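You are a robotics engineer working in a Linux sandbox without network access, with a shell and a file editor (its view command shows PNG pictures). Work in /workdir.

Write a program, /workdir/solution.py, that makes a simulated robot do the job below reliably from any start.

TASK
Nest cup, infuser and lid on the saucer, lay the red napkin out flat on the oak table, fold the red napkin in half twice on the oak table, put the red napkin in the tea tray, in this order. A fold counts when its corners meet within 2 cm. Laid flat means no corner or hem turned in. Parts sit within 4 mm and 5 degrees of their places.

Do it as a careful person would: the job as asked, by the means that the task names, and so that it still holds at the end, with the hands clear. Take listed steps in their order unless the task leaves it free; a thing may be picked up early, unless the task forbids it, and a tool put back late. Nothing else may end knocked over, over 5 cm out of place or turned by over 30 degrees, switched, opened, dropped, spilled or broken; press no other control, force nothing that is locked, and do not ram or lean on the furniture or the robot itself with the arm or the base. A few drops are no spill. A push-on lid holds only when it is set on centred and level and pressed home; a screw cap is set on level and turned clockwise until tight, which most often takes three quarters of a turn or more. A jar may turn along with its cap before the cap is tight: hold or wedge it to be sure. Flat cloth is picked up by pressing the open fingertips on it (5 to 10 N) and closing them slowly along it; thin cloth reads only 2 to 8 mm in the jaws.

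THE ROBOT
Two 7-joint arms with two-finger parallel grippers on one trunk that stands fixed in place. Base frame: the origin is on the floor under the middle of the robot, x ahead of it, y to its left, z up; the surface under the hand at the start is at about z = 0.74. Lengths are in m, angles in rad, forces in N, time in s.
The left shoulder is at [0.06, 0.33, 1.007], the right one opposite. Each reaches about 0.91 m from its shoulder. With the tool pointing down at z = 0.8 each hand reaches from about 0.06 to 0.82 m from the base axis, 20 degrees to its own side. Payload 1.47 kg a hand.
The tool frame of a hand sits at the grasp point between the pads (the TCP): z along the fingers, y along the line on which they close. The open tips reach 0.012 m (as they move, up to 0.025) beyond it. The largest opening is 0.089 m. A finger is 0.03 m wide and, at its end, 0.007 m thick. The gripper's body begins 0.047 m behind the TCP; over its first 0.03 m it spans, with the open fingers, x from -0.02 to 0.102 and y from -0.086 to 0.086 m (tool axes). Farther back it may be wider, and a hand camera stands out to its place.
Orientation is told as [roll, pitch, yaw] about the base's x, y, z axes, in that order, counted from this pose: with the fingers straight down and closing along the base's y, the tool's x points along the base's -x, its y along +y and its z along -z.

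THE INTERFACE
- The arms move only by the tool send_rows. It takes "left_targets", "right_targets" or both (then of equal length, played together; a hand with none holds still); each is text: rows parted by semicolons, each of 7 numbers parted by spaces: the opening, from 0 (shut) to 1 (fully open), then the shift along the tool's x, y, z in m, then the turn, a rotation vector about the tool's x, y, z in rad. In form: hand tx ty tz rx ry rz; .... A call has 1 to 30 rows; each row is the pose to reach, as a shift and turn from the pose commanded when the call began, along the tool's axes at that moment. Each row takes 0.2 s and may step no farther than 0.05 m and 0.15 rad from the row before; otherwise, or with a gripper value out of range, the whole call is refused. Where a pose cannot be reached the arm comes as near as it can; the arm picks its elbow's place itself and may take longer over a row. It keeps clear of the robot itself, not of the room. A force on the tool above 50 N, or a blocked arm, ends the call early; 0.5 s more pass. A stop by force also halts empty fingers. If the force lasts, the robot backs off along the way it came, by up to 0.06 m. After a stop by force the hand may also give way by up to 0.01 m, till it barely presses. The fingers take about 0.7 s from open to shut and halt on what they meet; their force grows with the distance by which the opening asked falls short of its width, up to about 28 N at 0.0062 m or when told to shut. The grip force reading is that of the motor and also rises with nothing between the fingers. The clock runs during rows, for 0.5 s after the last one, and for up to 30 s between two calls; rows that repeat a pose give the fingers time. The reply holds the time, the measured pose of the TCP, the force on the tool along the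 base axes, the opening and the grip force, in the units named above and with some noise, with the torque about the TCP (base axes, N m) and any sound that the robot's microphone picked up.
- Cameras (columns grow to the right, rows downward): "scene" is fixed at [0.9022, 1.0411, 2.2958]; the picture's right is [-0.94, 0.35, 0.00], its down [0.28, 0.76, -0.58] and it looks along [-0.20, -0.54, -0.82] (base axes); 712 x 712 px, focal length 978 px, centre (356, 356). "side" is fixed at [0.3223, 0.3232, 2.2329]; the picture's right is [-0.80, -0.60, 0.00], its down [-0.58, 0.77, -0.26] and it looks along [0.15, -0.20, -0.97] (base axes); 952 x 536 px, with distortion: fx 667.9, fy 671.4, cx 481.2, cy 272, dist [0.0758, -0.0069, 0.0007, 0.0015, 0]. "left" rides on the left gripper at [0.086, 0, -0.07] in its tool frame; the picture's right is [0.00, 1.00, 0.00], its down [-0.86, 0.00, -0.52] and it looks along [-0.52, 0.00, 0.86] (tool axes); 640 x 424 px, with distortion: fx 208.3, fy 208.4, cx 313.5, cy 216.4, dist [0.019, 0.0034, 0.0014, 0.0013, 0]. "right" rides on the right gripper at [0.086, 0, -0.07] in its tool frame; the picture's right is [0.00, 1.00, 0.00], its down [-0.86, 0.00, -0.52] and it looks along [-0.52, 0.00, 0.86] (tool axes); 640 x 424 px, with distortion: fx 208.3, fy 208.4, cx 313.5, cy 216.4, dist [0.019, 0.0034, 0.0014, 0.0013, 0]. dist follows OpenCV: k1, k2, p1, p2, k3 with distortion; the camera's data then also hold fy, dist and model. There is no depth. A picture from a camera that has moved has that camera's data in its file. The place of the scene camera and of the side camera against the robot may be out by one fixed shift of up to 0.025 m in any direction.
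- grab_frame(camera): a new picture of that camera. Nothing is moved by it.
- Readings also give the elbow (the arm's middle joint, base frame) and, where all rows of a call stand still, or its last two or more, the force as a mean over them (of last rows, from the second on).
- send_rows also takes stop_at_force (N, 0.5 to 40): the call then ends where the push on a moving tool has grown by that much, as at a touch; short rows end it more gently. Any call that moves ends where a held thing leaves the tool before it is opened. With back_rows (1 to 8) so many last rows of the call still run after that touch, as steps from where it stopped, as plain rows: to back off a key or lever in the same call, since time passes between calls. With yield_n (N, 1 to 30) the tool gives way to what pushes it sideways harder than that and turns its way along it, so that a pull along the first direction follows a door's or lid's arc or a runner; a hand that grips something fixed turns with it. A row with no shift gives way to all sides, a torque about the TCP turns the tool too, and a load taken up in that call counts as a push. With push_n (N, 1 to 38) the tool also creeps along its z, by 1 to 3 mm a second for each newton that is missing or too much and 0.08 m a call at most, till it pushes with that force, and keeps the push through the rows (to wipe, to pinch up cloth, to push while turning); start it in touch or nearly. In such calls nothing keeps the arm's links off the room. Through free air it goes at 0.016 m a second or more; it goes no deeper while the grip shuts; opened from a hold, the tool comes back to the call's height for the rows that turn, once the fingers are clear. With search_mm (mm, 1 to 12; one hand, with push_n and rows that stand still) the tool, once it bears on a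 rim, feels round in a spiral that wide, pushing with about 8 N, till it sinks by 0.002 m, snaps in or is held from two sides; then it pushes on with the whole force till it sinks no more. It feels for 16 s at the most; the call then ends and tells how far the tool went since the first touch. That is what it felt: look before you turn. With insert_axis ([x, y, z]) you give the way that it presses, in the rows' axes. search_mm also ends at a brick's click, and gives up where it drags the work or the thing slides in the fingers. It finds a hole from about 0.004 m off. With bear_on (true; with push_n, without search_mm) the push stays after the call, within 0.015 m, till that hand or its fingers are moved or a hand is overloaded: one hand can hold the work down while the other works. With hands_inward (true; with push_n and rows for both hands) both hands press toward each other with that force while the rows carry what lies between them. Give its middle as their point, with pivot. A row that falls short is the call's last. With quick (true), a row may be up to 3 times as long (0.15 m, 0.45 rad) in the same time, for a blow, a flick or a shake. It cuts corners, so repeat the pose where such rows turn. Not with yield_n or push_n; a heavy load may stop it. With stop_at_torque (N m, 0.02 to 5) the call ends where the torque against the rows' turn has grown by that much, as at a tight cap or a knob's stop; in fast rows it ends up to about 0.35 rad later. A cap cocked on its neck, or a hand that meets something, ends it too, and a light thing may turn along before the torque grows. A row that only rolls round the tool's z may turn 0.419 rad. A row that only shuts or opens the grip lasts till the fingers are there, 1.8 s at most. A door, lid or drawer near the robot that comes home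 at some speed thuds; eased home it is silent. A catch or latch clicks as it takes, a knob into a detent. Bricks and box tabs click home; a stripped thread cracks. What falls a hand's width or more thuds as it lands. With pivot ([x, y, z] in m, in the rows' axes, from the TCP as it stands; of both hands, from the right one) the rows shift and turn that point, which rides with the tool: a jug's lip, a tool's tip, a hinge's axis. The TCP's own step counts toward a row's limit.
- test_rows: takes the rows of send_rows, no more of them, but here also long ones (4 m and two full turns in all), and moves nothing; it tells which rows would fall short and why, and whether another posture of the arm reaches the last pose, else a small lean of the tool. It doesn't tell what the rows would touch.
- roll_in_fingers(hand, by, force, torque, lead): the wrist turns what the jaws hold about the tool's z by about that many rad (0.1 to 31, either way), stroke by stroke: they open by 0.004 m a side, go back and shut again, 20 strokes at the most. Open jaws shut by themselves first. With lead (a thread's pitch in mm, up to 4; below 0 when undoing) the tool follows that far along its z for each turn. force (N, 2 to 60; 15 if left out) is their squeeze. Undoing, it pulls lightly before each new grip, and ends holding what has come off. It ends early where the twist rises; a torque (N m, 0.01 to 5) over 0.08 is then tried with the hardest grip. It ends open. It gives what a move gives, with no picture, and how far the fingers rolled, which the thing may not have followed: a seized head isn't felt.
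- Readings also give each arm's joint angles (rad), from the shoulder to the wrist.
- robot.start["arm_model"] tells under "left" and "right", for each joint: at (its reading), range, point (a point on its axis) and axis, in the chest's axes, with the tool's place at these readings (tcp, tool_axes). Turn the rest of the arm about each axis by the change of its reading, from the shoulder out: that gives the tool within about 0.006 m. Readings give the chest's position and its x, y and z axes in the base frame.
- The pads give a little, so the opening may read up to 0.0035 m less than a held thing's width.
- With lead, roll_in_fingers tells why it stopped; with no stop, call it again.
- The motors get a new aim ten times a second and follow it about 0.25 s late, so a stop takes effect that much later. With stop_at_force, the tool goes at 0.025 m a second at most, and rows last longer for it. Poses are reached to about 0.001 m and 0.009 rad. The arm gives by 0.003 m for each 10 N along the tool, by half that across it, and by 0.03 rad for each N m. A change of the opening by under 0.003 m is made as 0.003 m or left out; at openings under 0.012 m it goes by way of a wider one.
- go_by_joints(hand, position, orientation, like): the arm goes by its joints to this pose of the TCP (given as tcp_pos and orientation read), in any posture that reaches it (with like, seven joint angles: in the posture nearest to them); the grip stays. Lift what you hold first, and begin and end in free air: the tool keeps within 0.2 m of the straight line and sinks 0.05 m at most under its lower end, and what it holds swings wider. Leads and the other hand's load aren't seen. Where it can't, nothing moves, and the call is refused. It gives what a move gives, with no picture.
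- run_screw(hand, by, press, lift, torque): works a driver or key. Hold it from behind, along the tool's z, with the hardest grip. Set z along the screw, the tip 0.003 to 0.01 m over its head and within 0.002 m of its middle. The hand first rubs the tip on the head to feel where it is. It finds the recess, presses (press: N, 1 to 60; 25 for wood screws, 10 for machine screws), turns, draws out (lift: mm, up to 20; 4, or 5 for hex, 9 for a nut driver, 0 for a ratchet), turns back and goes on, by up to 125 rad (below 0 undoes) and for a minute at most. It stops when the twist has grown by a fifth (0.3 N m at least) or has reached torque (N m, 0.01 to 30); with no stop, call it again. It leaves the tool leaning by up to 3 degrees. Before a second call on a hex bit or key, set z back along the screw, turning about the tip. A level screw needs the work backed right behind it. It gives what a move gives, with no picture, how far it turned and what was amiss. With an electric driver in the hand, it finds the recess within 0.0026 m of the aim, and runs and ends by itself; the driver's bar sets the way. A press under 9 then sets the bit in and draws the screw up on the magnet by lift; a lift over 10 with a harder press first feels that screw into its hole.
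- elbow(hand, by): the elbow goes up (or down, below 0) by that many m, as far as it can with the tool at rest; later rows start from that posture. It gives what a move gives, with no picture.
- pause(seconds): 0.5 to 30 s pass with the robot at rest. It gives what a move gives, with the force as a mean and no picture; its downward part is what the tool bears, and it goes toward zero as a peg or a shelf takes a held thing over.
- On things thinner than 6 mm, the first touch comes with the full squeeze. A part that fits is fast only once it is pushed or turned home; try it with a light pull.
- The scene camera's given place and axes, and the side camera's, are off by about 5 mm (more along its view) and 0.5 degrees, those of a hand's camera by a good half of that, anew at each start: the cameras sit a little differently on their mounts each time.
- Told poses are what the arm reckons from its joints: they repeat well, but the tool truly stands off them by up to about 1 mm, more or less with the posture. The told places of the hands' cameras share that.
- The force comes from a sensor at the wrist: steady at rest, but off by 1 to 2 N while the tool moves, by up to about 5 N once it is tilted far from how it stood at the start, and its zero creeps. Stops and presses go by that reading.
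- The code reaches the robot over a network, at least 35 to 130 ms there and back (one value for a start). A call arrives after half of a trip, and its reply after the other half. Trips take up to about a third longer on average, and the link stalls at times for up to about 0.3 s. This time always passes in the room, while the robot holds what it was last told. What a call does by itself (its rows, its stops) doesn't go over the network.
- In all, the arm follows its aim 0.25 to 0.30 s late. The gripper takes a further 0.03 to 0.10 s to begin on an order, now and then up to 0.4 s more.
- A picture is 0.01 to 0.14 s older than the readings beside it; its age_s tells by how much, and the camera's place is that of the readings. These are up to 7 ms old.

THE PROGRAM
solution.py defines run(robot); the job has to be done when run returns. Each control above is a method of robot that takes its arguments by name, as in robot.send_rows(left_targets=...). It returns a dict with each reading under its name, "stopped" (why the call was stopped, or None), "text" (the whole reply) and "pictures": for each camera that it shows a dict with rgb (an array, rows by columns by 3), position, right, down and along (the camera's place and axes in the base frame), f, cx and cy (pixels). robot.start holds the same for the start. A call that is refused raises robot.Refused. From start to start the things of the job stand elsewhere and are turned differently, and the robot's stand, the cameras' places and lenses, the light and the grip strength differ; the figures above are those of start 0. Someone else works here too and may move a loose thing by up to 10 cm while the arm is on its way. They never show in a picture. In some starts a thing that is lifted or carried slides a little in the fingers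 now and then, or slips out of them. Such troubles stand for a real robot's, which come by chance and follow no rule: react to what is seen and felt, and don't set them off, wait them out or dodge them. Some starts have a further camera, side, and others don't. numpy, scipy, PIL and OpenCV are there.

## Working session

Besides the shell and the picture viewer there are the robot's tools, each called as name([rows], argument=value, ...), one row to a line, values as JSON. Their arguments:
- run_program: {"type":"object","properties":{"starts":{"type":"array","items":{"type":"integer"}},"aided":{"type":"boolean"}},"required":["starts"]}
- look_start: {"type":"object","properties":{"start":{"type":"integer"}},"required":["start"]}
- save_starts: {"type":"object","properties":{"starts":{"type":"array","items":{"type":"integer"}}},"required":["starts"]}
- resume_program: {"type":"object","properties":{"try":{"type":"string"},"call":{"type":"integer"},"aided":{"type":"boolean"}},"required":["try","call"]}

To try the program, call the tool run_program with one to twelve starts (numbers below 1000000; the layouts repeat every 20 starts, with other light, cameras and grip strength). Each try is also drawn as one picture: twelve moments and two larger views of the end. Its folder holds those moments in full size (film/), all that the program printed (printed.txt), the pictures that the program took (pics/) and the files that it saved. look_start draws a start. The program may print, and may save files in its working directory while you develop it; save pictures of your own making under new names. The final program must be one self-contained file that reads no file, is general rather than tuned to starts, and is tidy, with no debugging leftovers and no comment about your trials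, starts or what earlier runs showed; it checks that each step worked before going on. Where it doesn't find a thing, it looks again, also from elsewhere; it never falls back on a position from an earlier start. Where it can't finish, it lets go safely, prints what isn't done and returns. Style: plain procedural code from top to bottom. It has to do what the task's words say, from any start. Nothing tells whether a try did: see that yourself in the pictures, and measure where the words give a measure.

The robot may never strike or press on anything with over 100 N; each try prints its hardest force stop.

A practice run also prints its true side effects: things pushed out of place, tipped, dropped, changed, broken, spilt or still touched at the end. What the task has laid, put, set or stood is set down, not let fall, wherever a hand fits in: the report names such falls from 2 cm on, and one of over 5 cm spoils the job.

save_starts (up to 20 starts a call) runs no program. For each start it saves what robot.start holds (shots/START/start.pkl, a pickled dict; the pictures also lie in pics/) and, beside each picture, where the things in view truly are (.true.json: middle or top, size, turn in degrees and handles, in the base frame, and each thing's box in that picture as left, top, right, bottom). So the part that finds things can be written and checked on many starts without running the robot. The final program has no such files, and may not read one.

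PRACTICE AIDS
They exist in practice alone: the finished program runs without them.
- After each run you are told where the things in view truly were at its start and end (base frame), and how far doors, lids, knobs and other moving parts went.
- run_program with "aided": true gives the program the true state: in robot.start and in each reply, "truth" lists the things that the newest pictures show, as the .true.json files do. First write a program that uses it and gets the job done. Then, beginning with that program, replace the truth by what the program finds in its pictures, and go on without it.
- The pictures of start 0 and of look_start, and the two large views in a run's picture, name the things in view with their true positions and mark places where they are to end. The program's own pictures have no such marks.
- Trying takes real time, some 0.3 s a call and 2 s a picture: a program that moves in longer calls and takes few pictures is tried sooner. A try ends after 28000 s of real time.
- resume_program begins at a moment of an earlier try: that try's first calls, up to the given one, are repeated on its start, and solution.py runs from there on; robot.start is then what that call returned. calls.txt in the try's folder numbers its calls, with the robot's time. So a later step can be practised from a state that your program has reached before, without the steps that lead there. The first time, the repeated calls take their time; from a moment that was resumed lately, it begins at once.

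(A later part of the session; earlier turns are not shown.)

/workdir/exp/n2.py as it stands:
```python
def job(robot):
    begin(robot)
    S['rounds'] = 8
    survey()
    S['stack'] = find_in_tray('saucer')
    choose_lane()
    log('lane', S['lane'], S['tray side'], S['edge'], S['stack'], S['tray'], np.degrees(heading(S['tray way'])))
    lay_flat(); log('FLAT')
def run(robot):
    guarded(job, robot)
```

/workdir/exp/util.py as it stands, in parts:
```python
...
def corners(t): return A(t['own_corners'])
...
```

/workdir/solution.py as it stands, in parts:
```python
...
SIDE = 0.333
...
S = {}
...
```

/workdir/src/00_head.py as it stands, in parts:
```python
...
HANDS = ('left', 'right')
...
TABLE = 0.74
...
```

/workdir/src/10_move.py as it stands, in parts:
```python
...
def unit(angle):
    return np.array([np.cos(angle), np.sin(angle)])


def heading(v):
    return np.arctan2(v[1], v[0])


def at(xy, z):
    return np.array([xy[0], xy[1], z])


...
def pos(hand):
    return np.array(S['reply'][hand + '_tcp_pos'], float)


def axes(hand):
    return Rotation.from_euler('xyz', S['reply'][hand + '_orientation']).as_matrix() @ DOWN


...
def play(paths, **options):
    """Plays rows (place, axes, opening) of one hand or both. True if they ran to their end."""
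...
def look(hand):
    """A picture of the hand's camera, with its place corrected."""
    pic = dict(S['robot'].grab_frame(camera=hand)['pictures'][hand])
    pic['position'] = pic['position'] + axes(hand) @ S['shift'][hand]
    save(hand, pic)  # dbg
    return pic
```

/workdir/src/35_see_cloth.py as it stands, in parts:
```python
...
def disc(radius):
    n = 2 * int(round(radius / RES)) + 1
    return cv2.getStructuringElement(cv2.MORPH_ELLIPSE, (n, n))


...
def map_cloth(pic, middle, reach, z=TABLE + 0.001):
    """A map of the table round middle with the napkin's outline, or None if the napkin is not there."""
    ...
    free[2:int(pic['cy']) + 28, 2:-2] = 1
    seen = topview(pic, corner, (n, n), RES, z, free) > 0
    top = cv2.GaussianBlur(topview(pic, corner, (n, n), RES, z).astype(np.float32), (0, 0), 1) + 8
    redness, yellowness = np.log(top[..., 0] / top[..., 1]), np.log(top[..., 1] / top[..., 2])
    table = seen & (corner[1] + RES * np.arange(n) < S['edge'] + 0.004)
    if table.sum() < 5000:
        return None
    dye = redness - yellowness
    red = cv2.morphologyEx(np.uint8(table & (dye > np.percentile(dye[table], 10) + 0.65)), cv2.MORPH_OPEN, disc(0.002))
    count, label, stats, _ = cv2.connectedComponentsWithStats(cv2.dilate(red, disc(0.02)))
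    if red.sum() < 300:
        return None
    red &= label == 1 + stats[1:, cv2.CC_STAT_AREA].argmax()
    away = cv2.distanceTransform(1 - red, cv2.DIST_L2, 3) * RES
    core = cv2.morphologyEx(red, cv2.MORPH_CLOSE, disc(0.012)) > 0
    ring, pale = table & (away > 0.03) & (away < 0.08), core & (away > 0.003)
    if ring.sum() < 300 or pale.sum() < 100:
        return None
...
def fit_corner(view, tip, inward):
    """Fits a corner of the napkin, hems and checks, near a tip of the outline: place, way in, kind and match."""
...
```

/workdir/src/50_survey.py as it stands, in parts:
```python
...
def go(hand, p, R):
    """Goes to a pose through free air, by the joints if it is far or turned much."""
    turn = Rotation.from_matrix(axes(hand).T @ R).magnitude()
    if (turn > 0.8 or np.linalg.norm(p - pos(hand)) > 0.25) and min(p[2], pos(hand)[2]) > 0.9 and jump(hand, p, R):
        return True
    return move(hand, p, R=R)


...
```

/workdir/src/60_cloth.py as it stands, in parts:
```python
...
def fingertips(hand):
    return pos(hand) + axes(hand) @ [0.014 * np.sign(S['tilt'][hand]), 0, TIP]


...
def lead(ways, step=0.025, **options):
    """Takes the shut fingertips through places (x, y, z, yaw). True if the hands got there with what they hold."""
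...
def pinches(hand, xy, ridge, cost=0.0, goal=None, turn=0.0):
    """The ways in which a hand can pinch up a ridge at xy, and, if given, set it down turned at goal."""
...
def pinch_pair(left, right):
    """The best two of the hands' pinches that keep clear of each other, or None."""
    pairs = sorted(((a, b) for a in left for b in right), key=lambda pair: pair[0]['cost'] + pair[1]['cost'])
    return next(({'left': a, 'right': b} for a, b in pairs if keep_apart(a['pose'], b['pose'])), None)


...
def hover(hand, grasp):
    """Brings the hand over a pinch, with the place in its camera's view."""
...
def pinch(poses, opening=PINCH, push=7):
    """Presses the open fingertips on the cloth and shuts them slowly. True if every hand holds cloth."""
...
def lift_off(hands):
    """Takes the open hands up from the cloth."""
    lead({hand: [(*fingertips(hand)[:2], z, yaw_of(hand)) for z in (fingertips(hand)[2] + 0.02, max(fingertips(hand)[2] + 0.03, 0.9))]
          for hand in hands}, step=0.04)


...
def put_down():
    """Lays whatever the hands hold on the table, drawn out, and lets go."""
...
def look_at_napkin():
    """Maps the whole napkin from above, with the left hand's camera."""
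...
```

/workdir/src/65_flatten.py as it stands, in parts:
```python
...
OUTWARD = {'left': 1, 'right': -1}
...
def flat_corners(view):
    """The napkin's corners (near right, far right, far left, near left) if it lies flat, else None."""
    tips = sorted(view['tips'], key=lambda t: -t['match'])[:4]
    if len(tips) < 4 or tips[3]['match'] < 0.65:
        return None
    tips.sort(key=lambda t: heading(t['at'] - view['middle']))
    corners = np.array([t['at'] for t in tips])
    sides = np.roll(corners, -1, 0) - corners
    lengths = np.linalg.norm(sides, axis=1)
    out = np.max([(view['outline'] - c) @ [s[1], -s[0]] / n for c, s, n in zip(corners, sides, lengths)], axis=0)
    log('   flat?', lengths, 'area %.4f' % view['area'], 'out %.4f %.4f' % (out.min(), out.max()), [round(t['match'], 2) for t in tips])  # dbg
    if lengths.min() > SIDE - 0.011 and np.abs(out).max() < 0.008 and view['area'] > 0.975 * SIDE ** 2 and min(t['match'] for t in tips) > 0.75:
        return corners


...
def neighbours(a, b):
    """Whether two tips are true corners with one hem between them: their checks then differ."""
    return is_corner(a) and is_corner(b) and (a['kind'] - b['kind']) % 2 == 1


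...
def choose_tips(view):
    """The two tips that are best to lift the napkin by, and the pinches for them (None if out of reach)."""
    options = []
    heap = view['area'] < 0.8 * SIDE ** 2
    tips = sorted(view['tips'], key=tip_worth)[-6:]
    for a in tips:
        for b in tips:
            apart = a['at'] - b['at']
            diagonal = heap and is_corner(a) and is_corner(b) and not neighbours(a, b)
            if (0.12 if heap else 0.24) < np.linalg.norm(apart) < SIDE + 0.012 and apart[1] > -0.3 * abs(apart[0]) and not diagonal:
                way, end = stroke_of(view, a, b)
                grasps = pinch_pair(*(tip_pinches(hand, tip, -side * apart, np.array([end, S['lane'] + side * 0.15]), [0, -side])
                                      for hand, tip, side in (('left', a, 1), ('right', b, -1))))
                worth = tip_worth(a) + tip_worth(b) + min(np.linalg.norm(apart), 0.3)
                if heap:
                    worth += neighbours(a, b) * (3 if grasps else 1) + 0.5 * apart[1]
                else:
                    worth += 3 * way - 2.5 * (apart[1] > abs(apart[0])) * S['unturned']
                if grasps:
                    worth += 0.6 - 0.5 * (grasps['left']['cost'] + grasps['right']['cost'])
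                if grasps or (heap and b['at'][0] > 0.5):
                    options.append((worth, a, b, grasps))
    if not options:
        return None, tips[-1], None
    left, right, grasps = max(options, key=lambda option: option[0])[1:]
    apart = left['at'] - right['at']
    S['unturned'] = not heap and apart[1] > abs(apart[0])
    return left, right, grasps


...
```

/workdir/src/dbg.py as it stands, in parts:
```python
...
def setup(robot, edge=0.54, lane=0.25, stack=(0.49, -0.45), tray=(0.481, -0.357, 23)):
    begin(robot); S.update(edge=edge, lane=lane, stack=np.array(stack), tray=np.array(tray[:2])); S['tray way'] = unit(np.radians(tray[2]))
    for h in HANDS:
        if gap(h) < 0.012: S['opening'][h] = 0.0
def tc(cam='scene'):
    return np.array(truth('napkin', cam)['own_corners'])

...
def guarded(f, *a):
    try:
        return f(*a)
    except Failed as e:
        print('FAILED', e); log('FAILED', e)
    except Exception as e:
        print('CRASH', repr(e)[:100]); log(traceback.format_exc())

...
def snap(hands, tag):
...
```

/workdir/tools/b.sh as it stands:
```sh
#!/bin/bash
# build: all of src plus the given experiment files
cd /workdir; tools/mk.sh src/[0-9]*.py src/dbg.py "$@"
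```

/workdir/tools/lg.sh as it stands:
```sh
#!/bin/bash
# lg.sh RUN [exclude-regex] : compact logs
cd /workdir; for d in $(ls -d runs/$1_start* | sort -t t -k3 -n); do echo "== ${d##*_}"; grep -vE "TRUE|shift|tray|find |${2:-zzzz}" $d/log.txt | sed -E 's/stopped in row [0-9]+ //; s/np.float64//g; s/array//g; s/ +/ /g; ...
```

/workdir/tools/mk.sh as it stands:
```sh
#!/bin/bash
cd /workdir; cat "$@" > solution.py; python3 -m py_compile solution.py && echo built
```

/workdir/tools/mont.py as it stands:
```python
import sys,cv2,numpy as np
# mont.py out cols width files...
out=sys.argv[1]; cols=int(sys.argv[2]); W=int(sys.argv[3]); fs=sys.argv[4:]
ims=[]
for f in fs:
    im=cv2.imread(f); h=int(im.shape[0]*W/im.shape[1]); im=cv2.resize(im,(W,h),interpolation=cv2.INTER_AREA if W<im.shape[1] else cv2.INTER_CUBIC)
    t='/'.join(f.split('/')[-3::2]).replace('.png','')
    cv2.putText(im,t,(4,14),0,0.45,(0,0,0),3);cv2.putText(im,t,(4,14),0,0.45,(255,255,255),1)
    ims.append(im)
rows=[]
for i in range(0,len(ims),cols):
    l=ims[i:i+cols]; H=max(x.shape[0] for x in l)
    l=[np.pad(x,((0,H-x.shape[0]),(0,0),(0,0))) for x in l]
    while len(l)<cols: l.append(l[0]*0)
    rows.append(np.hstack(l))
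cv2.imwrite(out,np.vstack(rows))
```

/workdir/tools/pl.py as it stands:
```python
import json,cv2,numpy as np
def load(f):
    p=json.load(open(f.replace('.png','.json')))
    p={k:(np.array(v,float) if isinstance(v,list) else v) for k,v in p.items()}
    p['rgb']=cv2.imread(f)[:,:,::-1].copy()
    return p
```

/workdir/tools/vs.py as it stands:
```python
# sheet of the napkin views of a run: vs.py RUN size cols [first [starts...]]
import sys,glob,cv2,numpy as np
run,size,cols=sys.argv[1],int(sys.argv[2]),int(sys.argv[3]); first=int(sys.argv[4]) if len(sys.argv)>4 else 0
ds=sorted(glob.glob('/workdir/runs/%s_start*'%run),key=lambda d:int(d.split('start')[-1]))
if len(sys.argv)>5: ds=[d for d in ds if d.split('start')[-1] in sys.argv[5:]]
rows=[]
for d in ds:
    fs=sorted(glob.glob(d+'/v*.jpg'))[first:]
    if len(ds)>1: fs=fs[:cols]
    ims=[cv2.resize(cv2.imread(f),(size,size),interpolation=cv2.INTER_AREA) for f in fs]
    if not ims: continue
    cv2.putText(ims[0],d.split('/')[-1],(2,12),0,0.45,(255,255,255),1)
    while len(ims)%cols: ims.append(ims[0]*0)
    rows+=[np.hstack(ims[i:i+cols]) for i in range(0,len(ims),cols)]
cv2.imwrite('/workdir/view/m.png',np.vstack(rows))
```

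View /workdir/view/m.png

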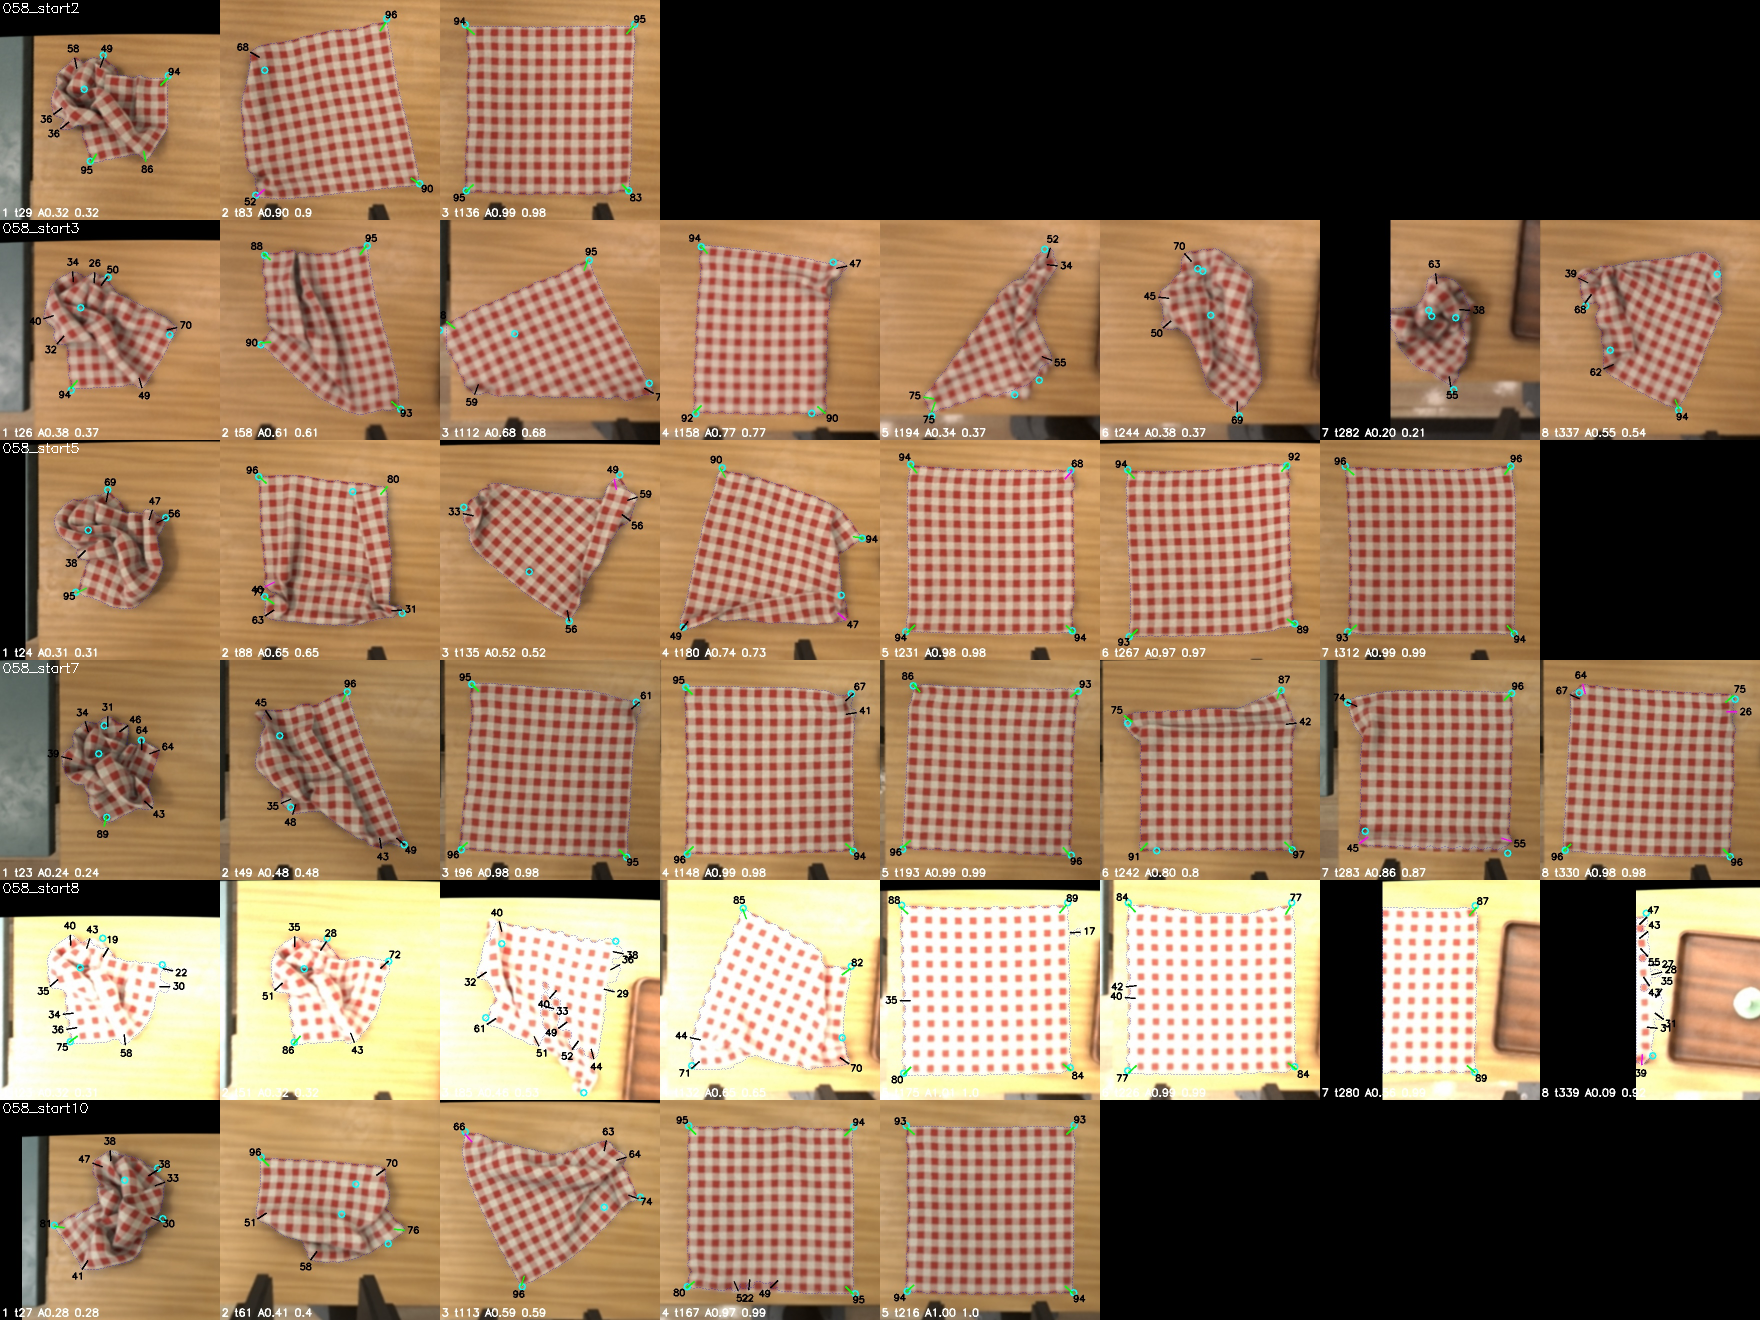

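```bash
cd /workdir; python - <<'E'
import pickle,glob,numpy as np
out=[]
for n in range(60):
    d=pickle.load(open(f'shots/{n}/start.pkl','rb'))['pictures']
    r=[(np.mean(d[c]['rgb'][:240,:,0]>=250),np.median(d[c]['rgb'][:240,:,0])) for c in('left','right','scene')]
    if max(x[0] for x in r)>0.03 or min(x[1] for x in r[:2])<90: print(n,[(round(a,2),int(b)) for a,b in r])
E
grep -E "flat\?" runs/058_start8/log.txt runs/058_start7/log.txt | cut -d: -f2 | cut -c1-130; python tools/mont.py view/m.png 3 1200 runs/058_start7/v05.jpg runs/058_start7/v06.jpg runs/058_start7/v07.jpg; awk '$2>190 && $2<245' runs/058_start7/calls.txt | cut -c1-60 | tr '\n' ';'
```

```text
6 [(np.float64(0.0), 183), (np.float64(0.0), 139), (np.float64(0.05), 184)]
8 [(np.float64(0.58), 253), (np.float64(0.0), 129), (np.float64(0.0), 120)]
11 [(np.float64(0.0), 150), (np.float64(0.03), 167), (np.float64(0.0), 127)]
13 [(np.float64(0.22), 229), (np.float64(0.0), 117), (np.float64(0.0), 120)]
20 [(np.float64(0.03), 207), (np.float64(0.0), 146), (np.float64(0.0), 145)]
23 [(np.float64(0.0), 162), (np.float64(0.0), 127), (np.float64(0.05), 169)]
28 [(np.float64(0.0), 181), (np.float64(0.0), 125), (np.float64(0.04), 158)]
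40 [(np.float64(0.07), 186), (np.float64(0.0), 149), (np.float64(0.02), 176)]
44 [(np.float64(0.0), 180), (np.float64(0.33), 208), (np.float64(0.04), 190)]
 132.2  272    flat? [0.1895 0.2462 0.3338 0.3142] area 0.0723 out -0.0222 0.0216 [0.7, 0.83, 0.86, 0.72]
 175.1  366    flat? [0.3304 0.3312 0.3343 0.3343] area 0.1119 out -0.0061 0.0265 [0.84, 0.89, 0.89, 0.8]
 225.9  472    flat? [0.3267 0.3249 0.3368 0.3349] area 0.1094 out -0.0186 0.0087 [0.84, 0.77, 0.84, 0.78]
 147.7  304    flat? [0.3138 0.3361 0.3338 0.3339] area 0.1098 out -0.0069 0.0075 [0.95, 0.68, 0.95, 0.97]
 193.1  392    flat? [0.3292 0.3302 0.3277 0.3352] area 0.1099 out -0.0083 0.0062 [0.97, 0.93, 0.86, 0.96]
 242.0  496    flat? [0.3215 0.3182 0.271  0.3035] area 0.0887 out -0.0276 0.0256 [0.98, 0.88, 0.76, 0.92]
 329.6  681    flat? [0.321  0.3256 0.3129 0.3333] area 0.1092 out -0.0032 0.0210 [0.97, 0.75, 0.68, 0.96]
102 191.8 s go_by_joints;103 191.9 s grab_frame;104 193.1 s send_rows;105 193.1 s grab_frame;106 193.3 s grab_frame;107 195.5 s go_by_joints;108 196.7 s send_rows;109 196.8 s grab_frame;110 198.8 s go_by_joints;111 200.8 s send_rows;112 200.8 s grab_frame;113 203.4 s send_rows;114 205.0 s send_rows;115 212.4 s send_rows;116 213.6 s send_rows;117 215.7 s send_rows;118 217.5 s send_rows;119 221.1 s send_rows;120 226.9 s send_rows;121 229.5 s send_rows;122 230.4 s send_rows;123 233.4 s send_rows;124 235.4 s send_rows;125 236.1 s send_rows;126 239.0 s go_by_joints;127 242.0 s go_by_joints;128 242.0 s grab_frame;129 242.2 s grab_frame;130 244.2 s go_by_joints;
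```

View /workdir/view/m.png

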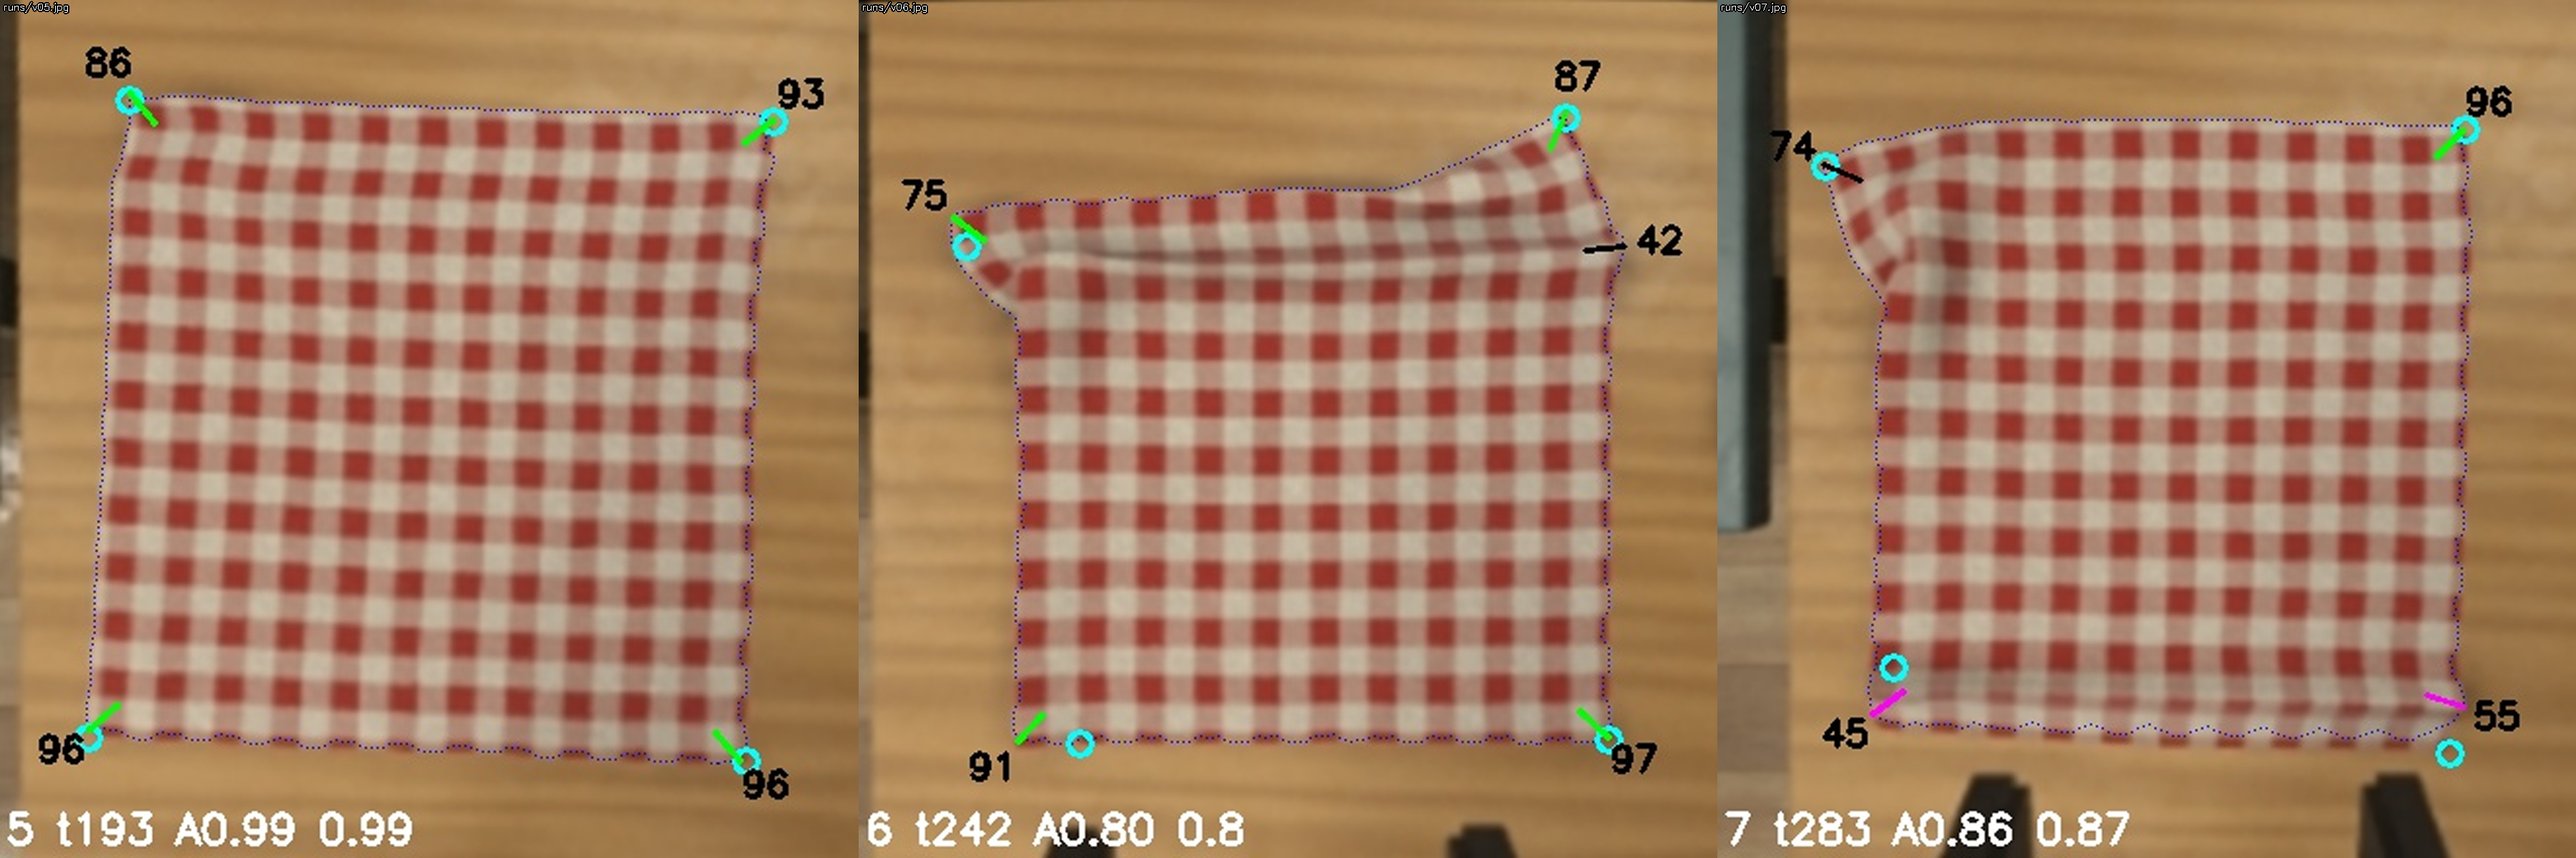

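```bash
cd /workdir; python - <<'E'
p='src/35_see_cloth.py'; s=open(p).read()
s=s.replace("""    red = cv2.morphologyEx(np.uint8(table & (dye > np.percentile(dye[table], 10) + 0.65)), cv2.MORPH_OPEN, disc(0.002))
""","""    plain, strongest = np.percentile(dye[table], [10, 99.7])
    red = cv2.morphologyEx(np.uint8(table & (dye > plain + np.clip(0.65 * (strongest - plain), 0.42, 0.65))), cv2.MORPH_OPEN, disc(0.002))
""")
open(p,'w').write(s)
p='src/65_flatten.py'; s=open(p).read()
s=s.replace("np.abs(out).max() < 0.008","out.min() > -0.011")
s=s.replace("""                if heap:
                    worth += neighbours(a, b) * (3 if grasps else 1) + 0.5 * apart[1]
""","""                if heap:
                    worth += neighbours(a, b) * (3 if grasps else 1) + 0.5 * apart[1]
""")
s=s.replace("if grasps or (heap and b['at'][0] > 0.5):","if grasps or (view['area'] < 0.45 * SIDE ** 2 and b['at'][0] > 0.5):")
open(p,'w').write(s)
E
cat exp/h5.py; cat exp/h3.py | head -40; grep lane runs/058_start*/log.txt | cut -c1-170; tail -n1 runs/058_start{2,5,10}/calls.txt; cat > /tmp/t8.py <<'E'
import sys,glob,json; sys.path.insert(0,'/workdir/tools')
from pl import load
exec(open('/workdir/solution.py').read())
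def log(*a): print(*a)
S['edge']=0.54
for f in sorted(glob.glob('/workdir/runs/058_start8/pics/*_left.png')):
    p=load(f)
    if p['position'][2]<1.15: continue
    v=map_cloth(p,[0.48,0.3],0.36)
    print(f[-14:], v and (round(v['area']/SIDE**2,2), v['whole']), end='; ')
E
tools/b.sh exp/n2.py; python /tmp/t8.py
```

```text
def run(robot):
    begin(robot)
    C = corners(nap('left')); h = 'left'
    R = rot(np.pi)
    c = A([0.443, C[:, 1].mean(), 0])
    wide(h, c, R); nap(h)
    def go(ps, **kw): move(h, *[A([0.443, c[1] + y, z + 0.0255]) for y, z in ps], **kw)
    go([(0, 0.80), (0, 0.89), (0.06, 0.89)], step=0.025, hold=3); nap('scene'); shot(h)
    go([(0.03, 0.87), (-0.08, 0.775), (-0.11, 0.748)], step=0.02); nap('scene')
    open_slow((h,), 0.6); nap(h)
    move(h, pos(h) + [0, 0, 0.09])
    print(spread(corners(look(0.46, 0.25, 0.90))))
def run(robot):
    begin(robot)
    C = corners(nap('left')); h = 'left'
    e = C[0] - C[1]; a = np.arctan2(e[1], e[0]); e = ud(a); n = ud(a + np.pi / 2)
    mo = (C[0] + C[1]) / 2
    def marg(C): print('  margins', np.round(1000 * A([(C[1] - C[2]) @ n, (C[0] - C[3]) @ n, (C[1] - C[2]) @ e, (C[0] - C[3]) @ e]), 1), 'mid', np.round((C[0] + C[1]) / 2 - mo, 4))
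    marg(C)
    R = rot(a + np.pi / 2)
    for along, back, sl in ((0.08, 0.115, -0.010), (0.0, 0.115, -0.006), (0.0, 0.04, 0.004)):
        c = mo + along * e - back * n
        jump(h, P3(c, 0.80), R)
        move(h, P3(c, 0.768), g=0.9)
        move(h, P3(c, 0.745), step=0.004, stop_at_force=2); st('touch', h)
        q = pos(h)
        play({h: [(q, R, 0.9)] * 2 + [(q + n * sl * s, R, 0.9) for s in (0.33, 0.66, 1, 1)]}, push_n=3); st('slid', h)
        marg(corners(nap(h)))
        move(h, pos(h) + [0, 0, 0.06])
        marg(corners(nap(h)))
runs/058_start10/log.txt:  21.9   20 lane 0.1307814185406958 -0.1192185814593042 0.442 [ 0.6918 -0.254 ] [ 0.535 -0.28 ] 9.0
runs/058_start2/log.txt:  23.5   22 lane 0.10312152867043795 -0.14687847132956205 0.392 [ 0.3379 -0.4161] [ 0.485 -0.355] 22.500000000000004
runs/058_start3/log.txt:  20.6   19 lane 0.3556643680797489 0.11732873615949783 0.594 [ 0.4453 -0.2778] [ 0.465 -0.125] 84.0
runs/058_start5/log.txt:  20.4   19 lane 0.10131133153524546 -0.14868866846475454 0.442 [ 0.3907 -0.5547] [ 0.45 -0.41] 69.0
runs/058_start7/log.txt:  20.0   19 lane 0.3242805289927732 0.1085610579855464 0.54 [ 0.4261 -0.0129] [ 0.495 -0.155] 115.49999999999999
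runs/058_start8/log.txt:  20.2   20 lane 0.3401643680797489 0.13232873615949783 0.548 [ 0.4214 -0.2616] [ 0.44 -0.11] 84.0
==> runs/058_start2/calls.txt <==
64 136.7 s grab_frame

==> runs/058_start5/calls.txt <==
155 312.3 s grab_frame

==> runs/058_start10/calls.txt <==
106 216.9 s grab_frame
built
s/010_left.png (np.float64(0.31), True); s/020_left.png (np.float64(0.32), True); s/039_left.png (np.float64(0.33), True); s/060_left.png (np.float64(0.55), True); s/090_left.png (np.float64(0.66), True); s/117_left.png (np.float64(1.03), True); s/119_left.png (np.float64(1.03), True); s/146_left.png (np.float64(1.0), True); s/172_left.png (np.float64(1.01), True); s/174_left.png (np.float64(1.01), True); s/176_left.png (np.float64(0.45), False); s/178_left.png (np.float64(1.01), True); s/203_left.png (np.float64(0.94), True); s/205_left.png (np.float64(0.94), True); s/208_left.png (np.float64(0.44), False); s/210_left.png (np.float64(0.83), False); s/212_left.png (np.float64(0.37), False); s/214_left.png (np.float64(0.76), False); 
```

```bash
cd /workdir; cat > src/70_fold.py <<'E'

# ---------------------------------------------------------------- folding

def close_look(hand, corners, middle):
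    """Corners of the napkin as the hovering hand sees them, or None if they are not where they were."""
    view = map_cloth(look(hand), np.mean(corners, 0), 0.23)
    fits = [fit_corner(view, corner, middle - corner) for corner in corners] if view else []
    log('   close', hand, [((f['at'] - c) * 1000, round(f['match'], 2)) for f, c in zip(fits, corners)])  # dbg
    if fits and min(fit['match'] for fit in fits) > 0.6:
        return np.array([fit['at'] for fit in fits])


def first_fold(corners):
    """Pinches the middles of two hems, so that both halves hang down, and lays them on each other."""
    hems = {'left': corners[[2, 3]], 'right': corners[[1, 0]]}
    middle, across = corners.mean(0), unit(heading(hems['left'].mean(0) - hems['right'].mean(0)))
    spot = lambda hand, hem: hem.mean(0) - OUTWARD[hand] * 0.015 * across
    grasps = pinch_pair(*(pinches(hand, spot(hand, hems[hand]), across) for hand in HANDS))
    if grasps is None:
        return
    aims = {}
    for hand, grasp in grasps.items():
        hem = close_look(hand, hems[hand], middle) if hover(hand, grasp) else None
        if hem is None:
            return
        aims[hand] = (grasp['pose'][0] + at(spot(hand, hem) - grasp['xy'], 0), grasp['pose'][1])
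    if pinch(aims):
        yaws = {hand: grasp['yaw'] + np.pi / 2 - heading(across) for hand, grasp in grasps.items()}
        places = lambda *steps: {hand: [(x, S['lane'] + OUTWARD[hand] * 0.151, z, yaws[hand]) for x, z in steps] for hand in HANDS}
        if (lead({hand: [(*fingertips(hand)[:2], 0.92, grasps[hand]['yaw'])] for hand in HANDS})
                and lead(places((0.19, 0.93)), hold=2) and lead(places((0.19, 0.85), (0.28, 0.825), (0.44, 0.776)))):
            lead(places((0.44, TABLE + 0.005), (0.47, TABLE + 0.004)), step=0.008)
    S['napkin'] = np.array([0.42, S['lane']])
    put_down()
E
cat > exp/k1.py <<'E'
def pairs(c):
    d = np.linalg.norm(c[:, None] - c, axis=-1)
    return np.round(1000 * np.sort(d[np.triu_indices(4, 1)]))
def job(robot):
    setup(robot, 0.442, 0.131, (0.692, -0.254), (0.535, -0.28, 9))
    S['snap'] = True
    view = look_at_napkin()
    first_fold(flat_corners(view))
    look_at_napkin(); c = tc(); log(pairs(c), c.ravel())
def run(robot):
    guarded(job, robot)
E
tools/b.sh exp/k1.py
```

```text
built
```

resume_program(try="058_start10", call=106, aided=true)

```text
start 10: the program ran to its end; ended at 239 s after 18 calls; force stops 0; side effects: none; picture: runs/059_start10/film.png
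truly, at the start (base frame, m): green cup middle [0.55, -0.225, 0.783], turned 9.0 degrees; steel infuser middle [0.567, -0.333, 0.777], turned 9.0 degrees; green lid middle [0.46, -0.295, 0.761], turned 9.0 degrees; red napkin middle [0.658, 0.286, 0.76], its own corners [[0.709, 0.285, 0.741], [0.733, 0.219, 0.741], [0.632, 0.209, 0.741], [0.619, 0.426, 0.741]], 28% lying open; oak table top [0.674, -0.185, 0.74], turned 90.0 degrees; tea tray top [0.539, -0.282, 0.746], turned -171.0 degrees; tea tray middle [0.539, -0.282, 0.751], turned -171.0 degrees; saucer middle [0.695, -0.257, 0.752], turned 9.0 degrees
truly, at the end (base frame, m): green cup middle [0.55, -0.225, 0.783], turned 9.0 degrees; steel infuser middle [0.567, -0.333, 0.777], turned 9.0 degrees; green lid middle [0.46, -0.295, 0.761], turned 9.0 degrees; red napkin middle [0.469, 0.131, 0.741], its own corners [[0.305, 0.298, 0.741], [0.636, 0.3, 0.741], [0.637, -0.036, 0.741], [0.302, -0.035, 0.742]], 100% lying open; oak table top [0.674, -0.185, 0.74], turned 90.0 degrees; tea tray top [0.539, -0.282, 0.746], turned -171.0 degrees; tea tray middle [0.539, -0.282, 0.751], turned -171.0 degrees; saucer middle [0.695, -0.257, 0.752], turned 9.0 degrees
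```

```bash
cd /workdir; tools/lg.sh 059 zzz 200; ls runs/059_start10/pics | tail -8; python tools/mont.py view/m.png 2 600 $(ls runs/059_start10/pics/*_left.png | sed -n 3p) $(ls runs/059_start10/pics/*_right.png | tail -1)
```

```text
== start10
 221.8 423 flat? [0.3335 0.3316 0.3294 0.3321] area 0.1111 out -0.0056 0.0060 [0.94, 0.94, 0.94, 0.92]
 226.4 426 close left [[ 0. , -4.5], 0.85, [ 0. , -4.5], 0.97]
 231.0 430 close right [[-7.5, -1.5], 0.6, [-6., -3.], 0.96]
 238.2 436 [331. 333. 335. 336. 471. 473.] [ 0.305 0.298 0.741 0.636 0.3 0.741 0.637 -0.036 0.741 0.302 -0.035 0.742]
144_right.json
144_right.png
149_left.json
149_left.png
150_scene.json
150_scene.png
151_scene.json
151_scene.png
```

```bash
cd /workdir; cat > tools/su.py <<'E'
# su.py RUN : writes exp/su.py with the survey results of that run
import sys,re,numpy as np
d='/workdir/runs/'+sys.argv[1]
l=[x for x in open(d+'/log.txt') if ' lane ' in x][0].split('lane')[1]
v=[float(x) for x in re.findall(r'-?\d+\.?\d*',l)]
sh={}
for x in open(d+'/shots.txt'):
    x=x.split(); sh[x[1]]=[round(float(k),5) for k in x[3:6]]
open('/workdir/exp/su.py','w').write('''def resume(robot):
    setup(robot, %r, %r, %r, %r); S['tray side'] = %r
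    S['shift'] = {h: np.array(v) for h, v in %r.items()}
def pairs(c):
    d = np.linalg.norm(c[:, None] - c, axis=-1)
    return np.round(1000 * np.sort(d[np.triu_indices(4, 1)]))
def run(robot):
    resume(robot); guarded(job, robot)
''' % (v[2], round(v[0],4), v[3:5], v[5:8], v[1], sh))
E
python tools/su.py 058_start10; cat exp/su.py | head -3
python - <<'E'
p='/workdir/src/70_fold.py'; s=open(p).read()
s=s.replace("""    fits = [fit_corner(view, corner, middle - corner) for corner in corners] if view else []
""","""    fits = [fit_corner(view, fit_corner(view, corner, middle - corner)['at'], middle - corner) for corner in corners] if view else []
""")
open(p,'w').write(s)
E
cat > exp/k1.py <<'E'
def job(robot):
    S['snap'] = True
    view = look_at_napkin()
    first_fold(flat_corners(view))
    look_at_napkin(); c = tc(); log(pairs(c), c.ravel())
E
tools/b.sh exp/su.py exp/k1.py
```

```text
def resume(robot):
    setup(robot, 0.442, 0.1308, [0.6918, -0.254], [0.535, -0.28, 9.0]); S['tray side'] = -0.1192185814593042
    S['shift'] = {h: np.array(v) for h, v in {'right': [0.00022, 0.00344, -0.00259], 'left': [-0.00362, 0.00067, -0.00116]}.items()}
built
```

resume_program(try="058_start10", call=106, aided=true)

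```text
start 10: the program ran to its end; ended at 278 s after 33 calls; force stops 0; side effects: none; picture: runs/060_start10/film.png
truly, at the start (base frame, m): green cup middle [0.55, -0.225, 0.783], turned 9.0 degrees; steel infuser middle [0.567, -0.333, 0.777], turned 9.0 degrees; green lid middle [0.46, -0.295, 0.761], turned 9.0 degrees; red napkin middle [0.658, 0.286, 0.76], its own corners [[0.709, 0.285, 0.741], [0.733, 0.219, 0.741], [0.632, 0.209, 0.741], [0.619, 0.426, 0.741]], 28% lying open; oak table top [0.674, -0.185, 0.74], turned 90.0 degrees; tea tray top [0.539, -0.282, 0.746], turned -171.0 degrees; tea tray middle [0.539, -0.282, 0.751], turned -171.0 degrees; saucer middle [0.695, -0.257, 0.752], turned 9.0 degrees
truly, at the end (base frame, m): green cup middle [0.55, -0.225, 0.783], turned 9.0 degrees; steel infuser middle [0.567, -0.333, 0.777], turned 9.0 degrees; green lid middle [0.46, -0.295, 0.761], turned 9.0 degrees; red napkin middle [0.392, 0.128, 0.741], its own corners [[0.314, 0.293, 0.741], [0.315, 0.296, 0.741], [0.315, -0.039, 0.741], [0.313, -0.036, 0.744]], 51% lying open; oak table top [0.674, -0.185, 0.74], turned 90.0 degrees; tea tray top [0.539, -0.282, 0.746], turned -171.0 degrees; tea tray middle [0.539, -0.282, 0.751], turned -171.0 degrees; saucer middle [0.695, -0.257, 0.752], turned 9.0 degrees
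```

```bash
cd /workdir; tools/lg.sh 060 zzz 200; python tools/vs.py 060 400 2
```

```text
== start10
 222.6 7 flat? [0.3322 0.3315 0.33 0.3313] area 0.1109 out -0.0052 0.0046 [0.93, 0.95, 0.94, 0.92]
 228.0 11 close left [[1.5, 1.5], 0.86, [1.5, 0. ], 0.98]
 232.0 14 close right [[ 1.5, -3. ], 0.88, [ 0. , -4.5], 0.96]
 246.0 47 pinched [0.002, 0.0024]
 277.7 130 [ 3. 5. 329. 332. 332. 335.] [ 0.314 0.293 0.741 0.315 0.296 0.741 0.315 -0.039 0.741 0.313 -0.036 0.744]
```

View /workdir/view/m.png

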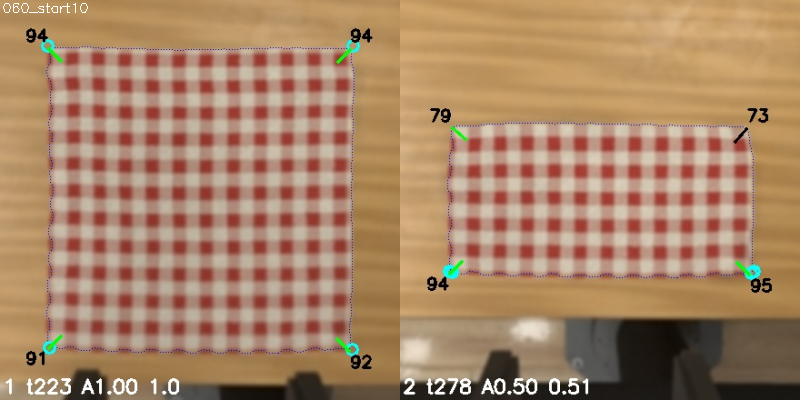

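```bash
cd /workdir; tail -n2 runs/060_start10/calls.txt; cat > exp/k2.py <<'E'
def fold2(opening, push, hand='left', dx=0.0):
    c = tc(); mid = c[:, :2].mean(0) + [0.083 + dx, 0]
    g = min(pinches(hand, mid, np.array([1.0, 0])), key=lambda w: w['cost']); S['tilt'][hand] = g['tilt']
    go(hand, at(g['pose'][0], 0.92), g['pose'][1])
    pinch({hand: g['pose']}, opening, push); snap([hand], 'pinch')
    c = tc(); log('after pinch', c.ravel())
    yaw = g['yaw'] + np.pi / 2
    y = S['lane']
    lead({hand: [(*mid, 0.92, g['yaw'])]}, hold=2); log('hang', pairs(tc()), tc().ravel())
    lead({hand: [(0.19, y, 0.93, yaw)]}, hold=2); log('hang', pairs(tc()))
    lead({hand: [(0.19, y, 0.85, yaw), (0.28, y, 0.825, yaw), (0.44, y, 0.776, yaw)]})
    lead({hand: [(0.44, y, TABLE + 0.006, yaw), (0.47, y, TABLE + 0.005, yaw)]}, step=0.008); log('laid', pairs(tc()))
    snap([hand], 'down')
    play({hand: [(pos(hand), axes(hand), g) for g in np.linspace(0.08, 0.6, 8)]}); snap([hand], 'open')
    lift_off([hand]); S['napkin'] = np.array([0.42, y])
    look_at_napkin(); c = tc(); log(pairs(c), c.ravel())
def job(robot):
    S['snap'] = True
    fold2(0.85, 7)
E
tools/b.sh exp/su.py exp/k2.py
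```

```text
138 277.9 s grab_frame
139 278.0 s grab_frame
built
```

resume_program(try="060_start10", call=139, aided=true)

```text
start 10: the program ran to its end; ended at 311 s after 25 calls; force stops 0; side effects: none; picture: runs/061_start10/film.png
truly, at the start (base frame, m): green cup middle [0.55, -0.225, 0.783], turned 9.0 degrees; steel infuser middle [0.567, -0.333, 0.777], turned 9.0 degrees; green lid middle [0.46, -0.295, 0.761], turned 9.0 degrees; red napkin middle [0.658, 0.286, 0.76], its own corners [[0.709, 0.285, 0.741], [0.733, 0.219, 0.741], [0.632, 0.209, 0.741], [0.619, 0.426, 0.741]], 28% lying open; oak table top [0.674, -0.185, 0.74], turned 90.0 degrees; tea tray top [0.539, -0.282, 0.746], turned -171.0 degrees; tea tray middle [0.539, -0.282, 0.751], turned -171.0 degrees; saucer middle [0.695, -0.257, 0.752], turned 9.0 degrees
truly, at the end (base frame, m): green cup middle [0.55, -0.225, 0.783], turned 9.0 degrees; steel infuser middle [0.567, -0.333, 0.777], turned 9.0 degrees; green lid middle [0.46, -0.295, 0.761], turned 9.0 degrees; red napkin middle [0.416, 0.128, 0.743], its own corners [[0.335, 0.05, 0.743], [0.334, 0.052, 0.742], [0.338, 0.05, 0.741], [0.337, 0.051, 0.741]], 26% lying open; oak table top [0.674, -0.185, 0.74], turned 90.0 degrees; tea tray top [0.539, -0.282, 0.746], turned -171.0 degrees; tea tray middle [0.539, -0.282, 0.751], turned -171.0 degrees; saucer middle [0.695, -0.257, 0.752], turned 9.0 degrees
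```

```bash
cd /workdir; tools/lg.sh 061 zzz 200; python tools/mont.py view/m.png 4 330 runs/061_start10/f*.png runs/061_start10/v01.jpg
```

```text
== start10
 288.8 154 pinched [0.0029]
 288.8 156 after pinch [ 0.315 0.262 0.742 0.316 0.265 0.741 0.319 -0.006 0.741 0.317 -0.003 0.744]
 291.5 169 hang [2. 3. 4. 6. 8. 9.] [0.318 0.13 0.785 0.318 0.127 0.782 0.317 0.125 0.784 0.316 0.121 0.787]
 295.3 185 hang [4. 5. 5. 6. 8. 9.]
 301.4 214 laid [1. 3. 3. 4. 4. 5.]
 311.0 244 [1. 2. 3. 3. 4. 5.] [0.335 0.05 0.743 0.334 0.052 0.742 0.338 0.05 0.741 0.337 0.051 0.741]
```

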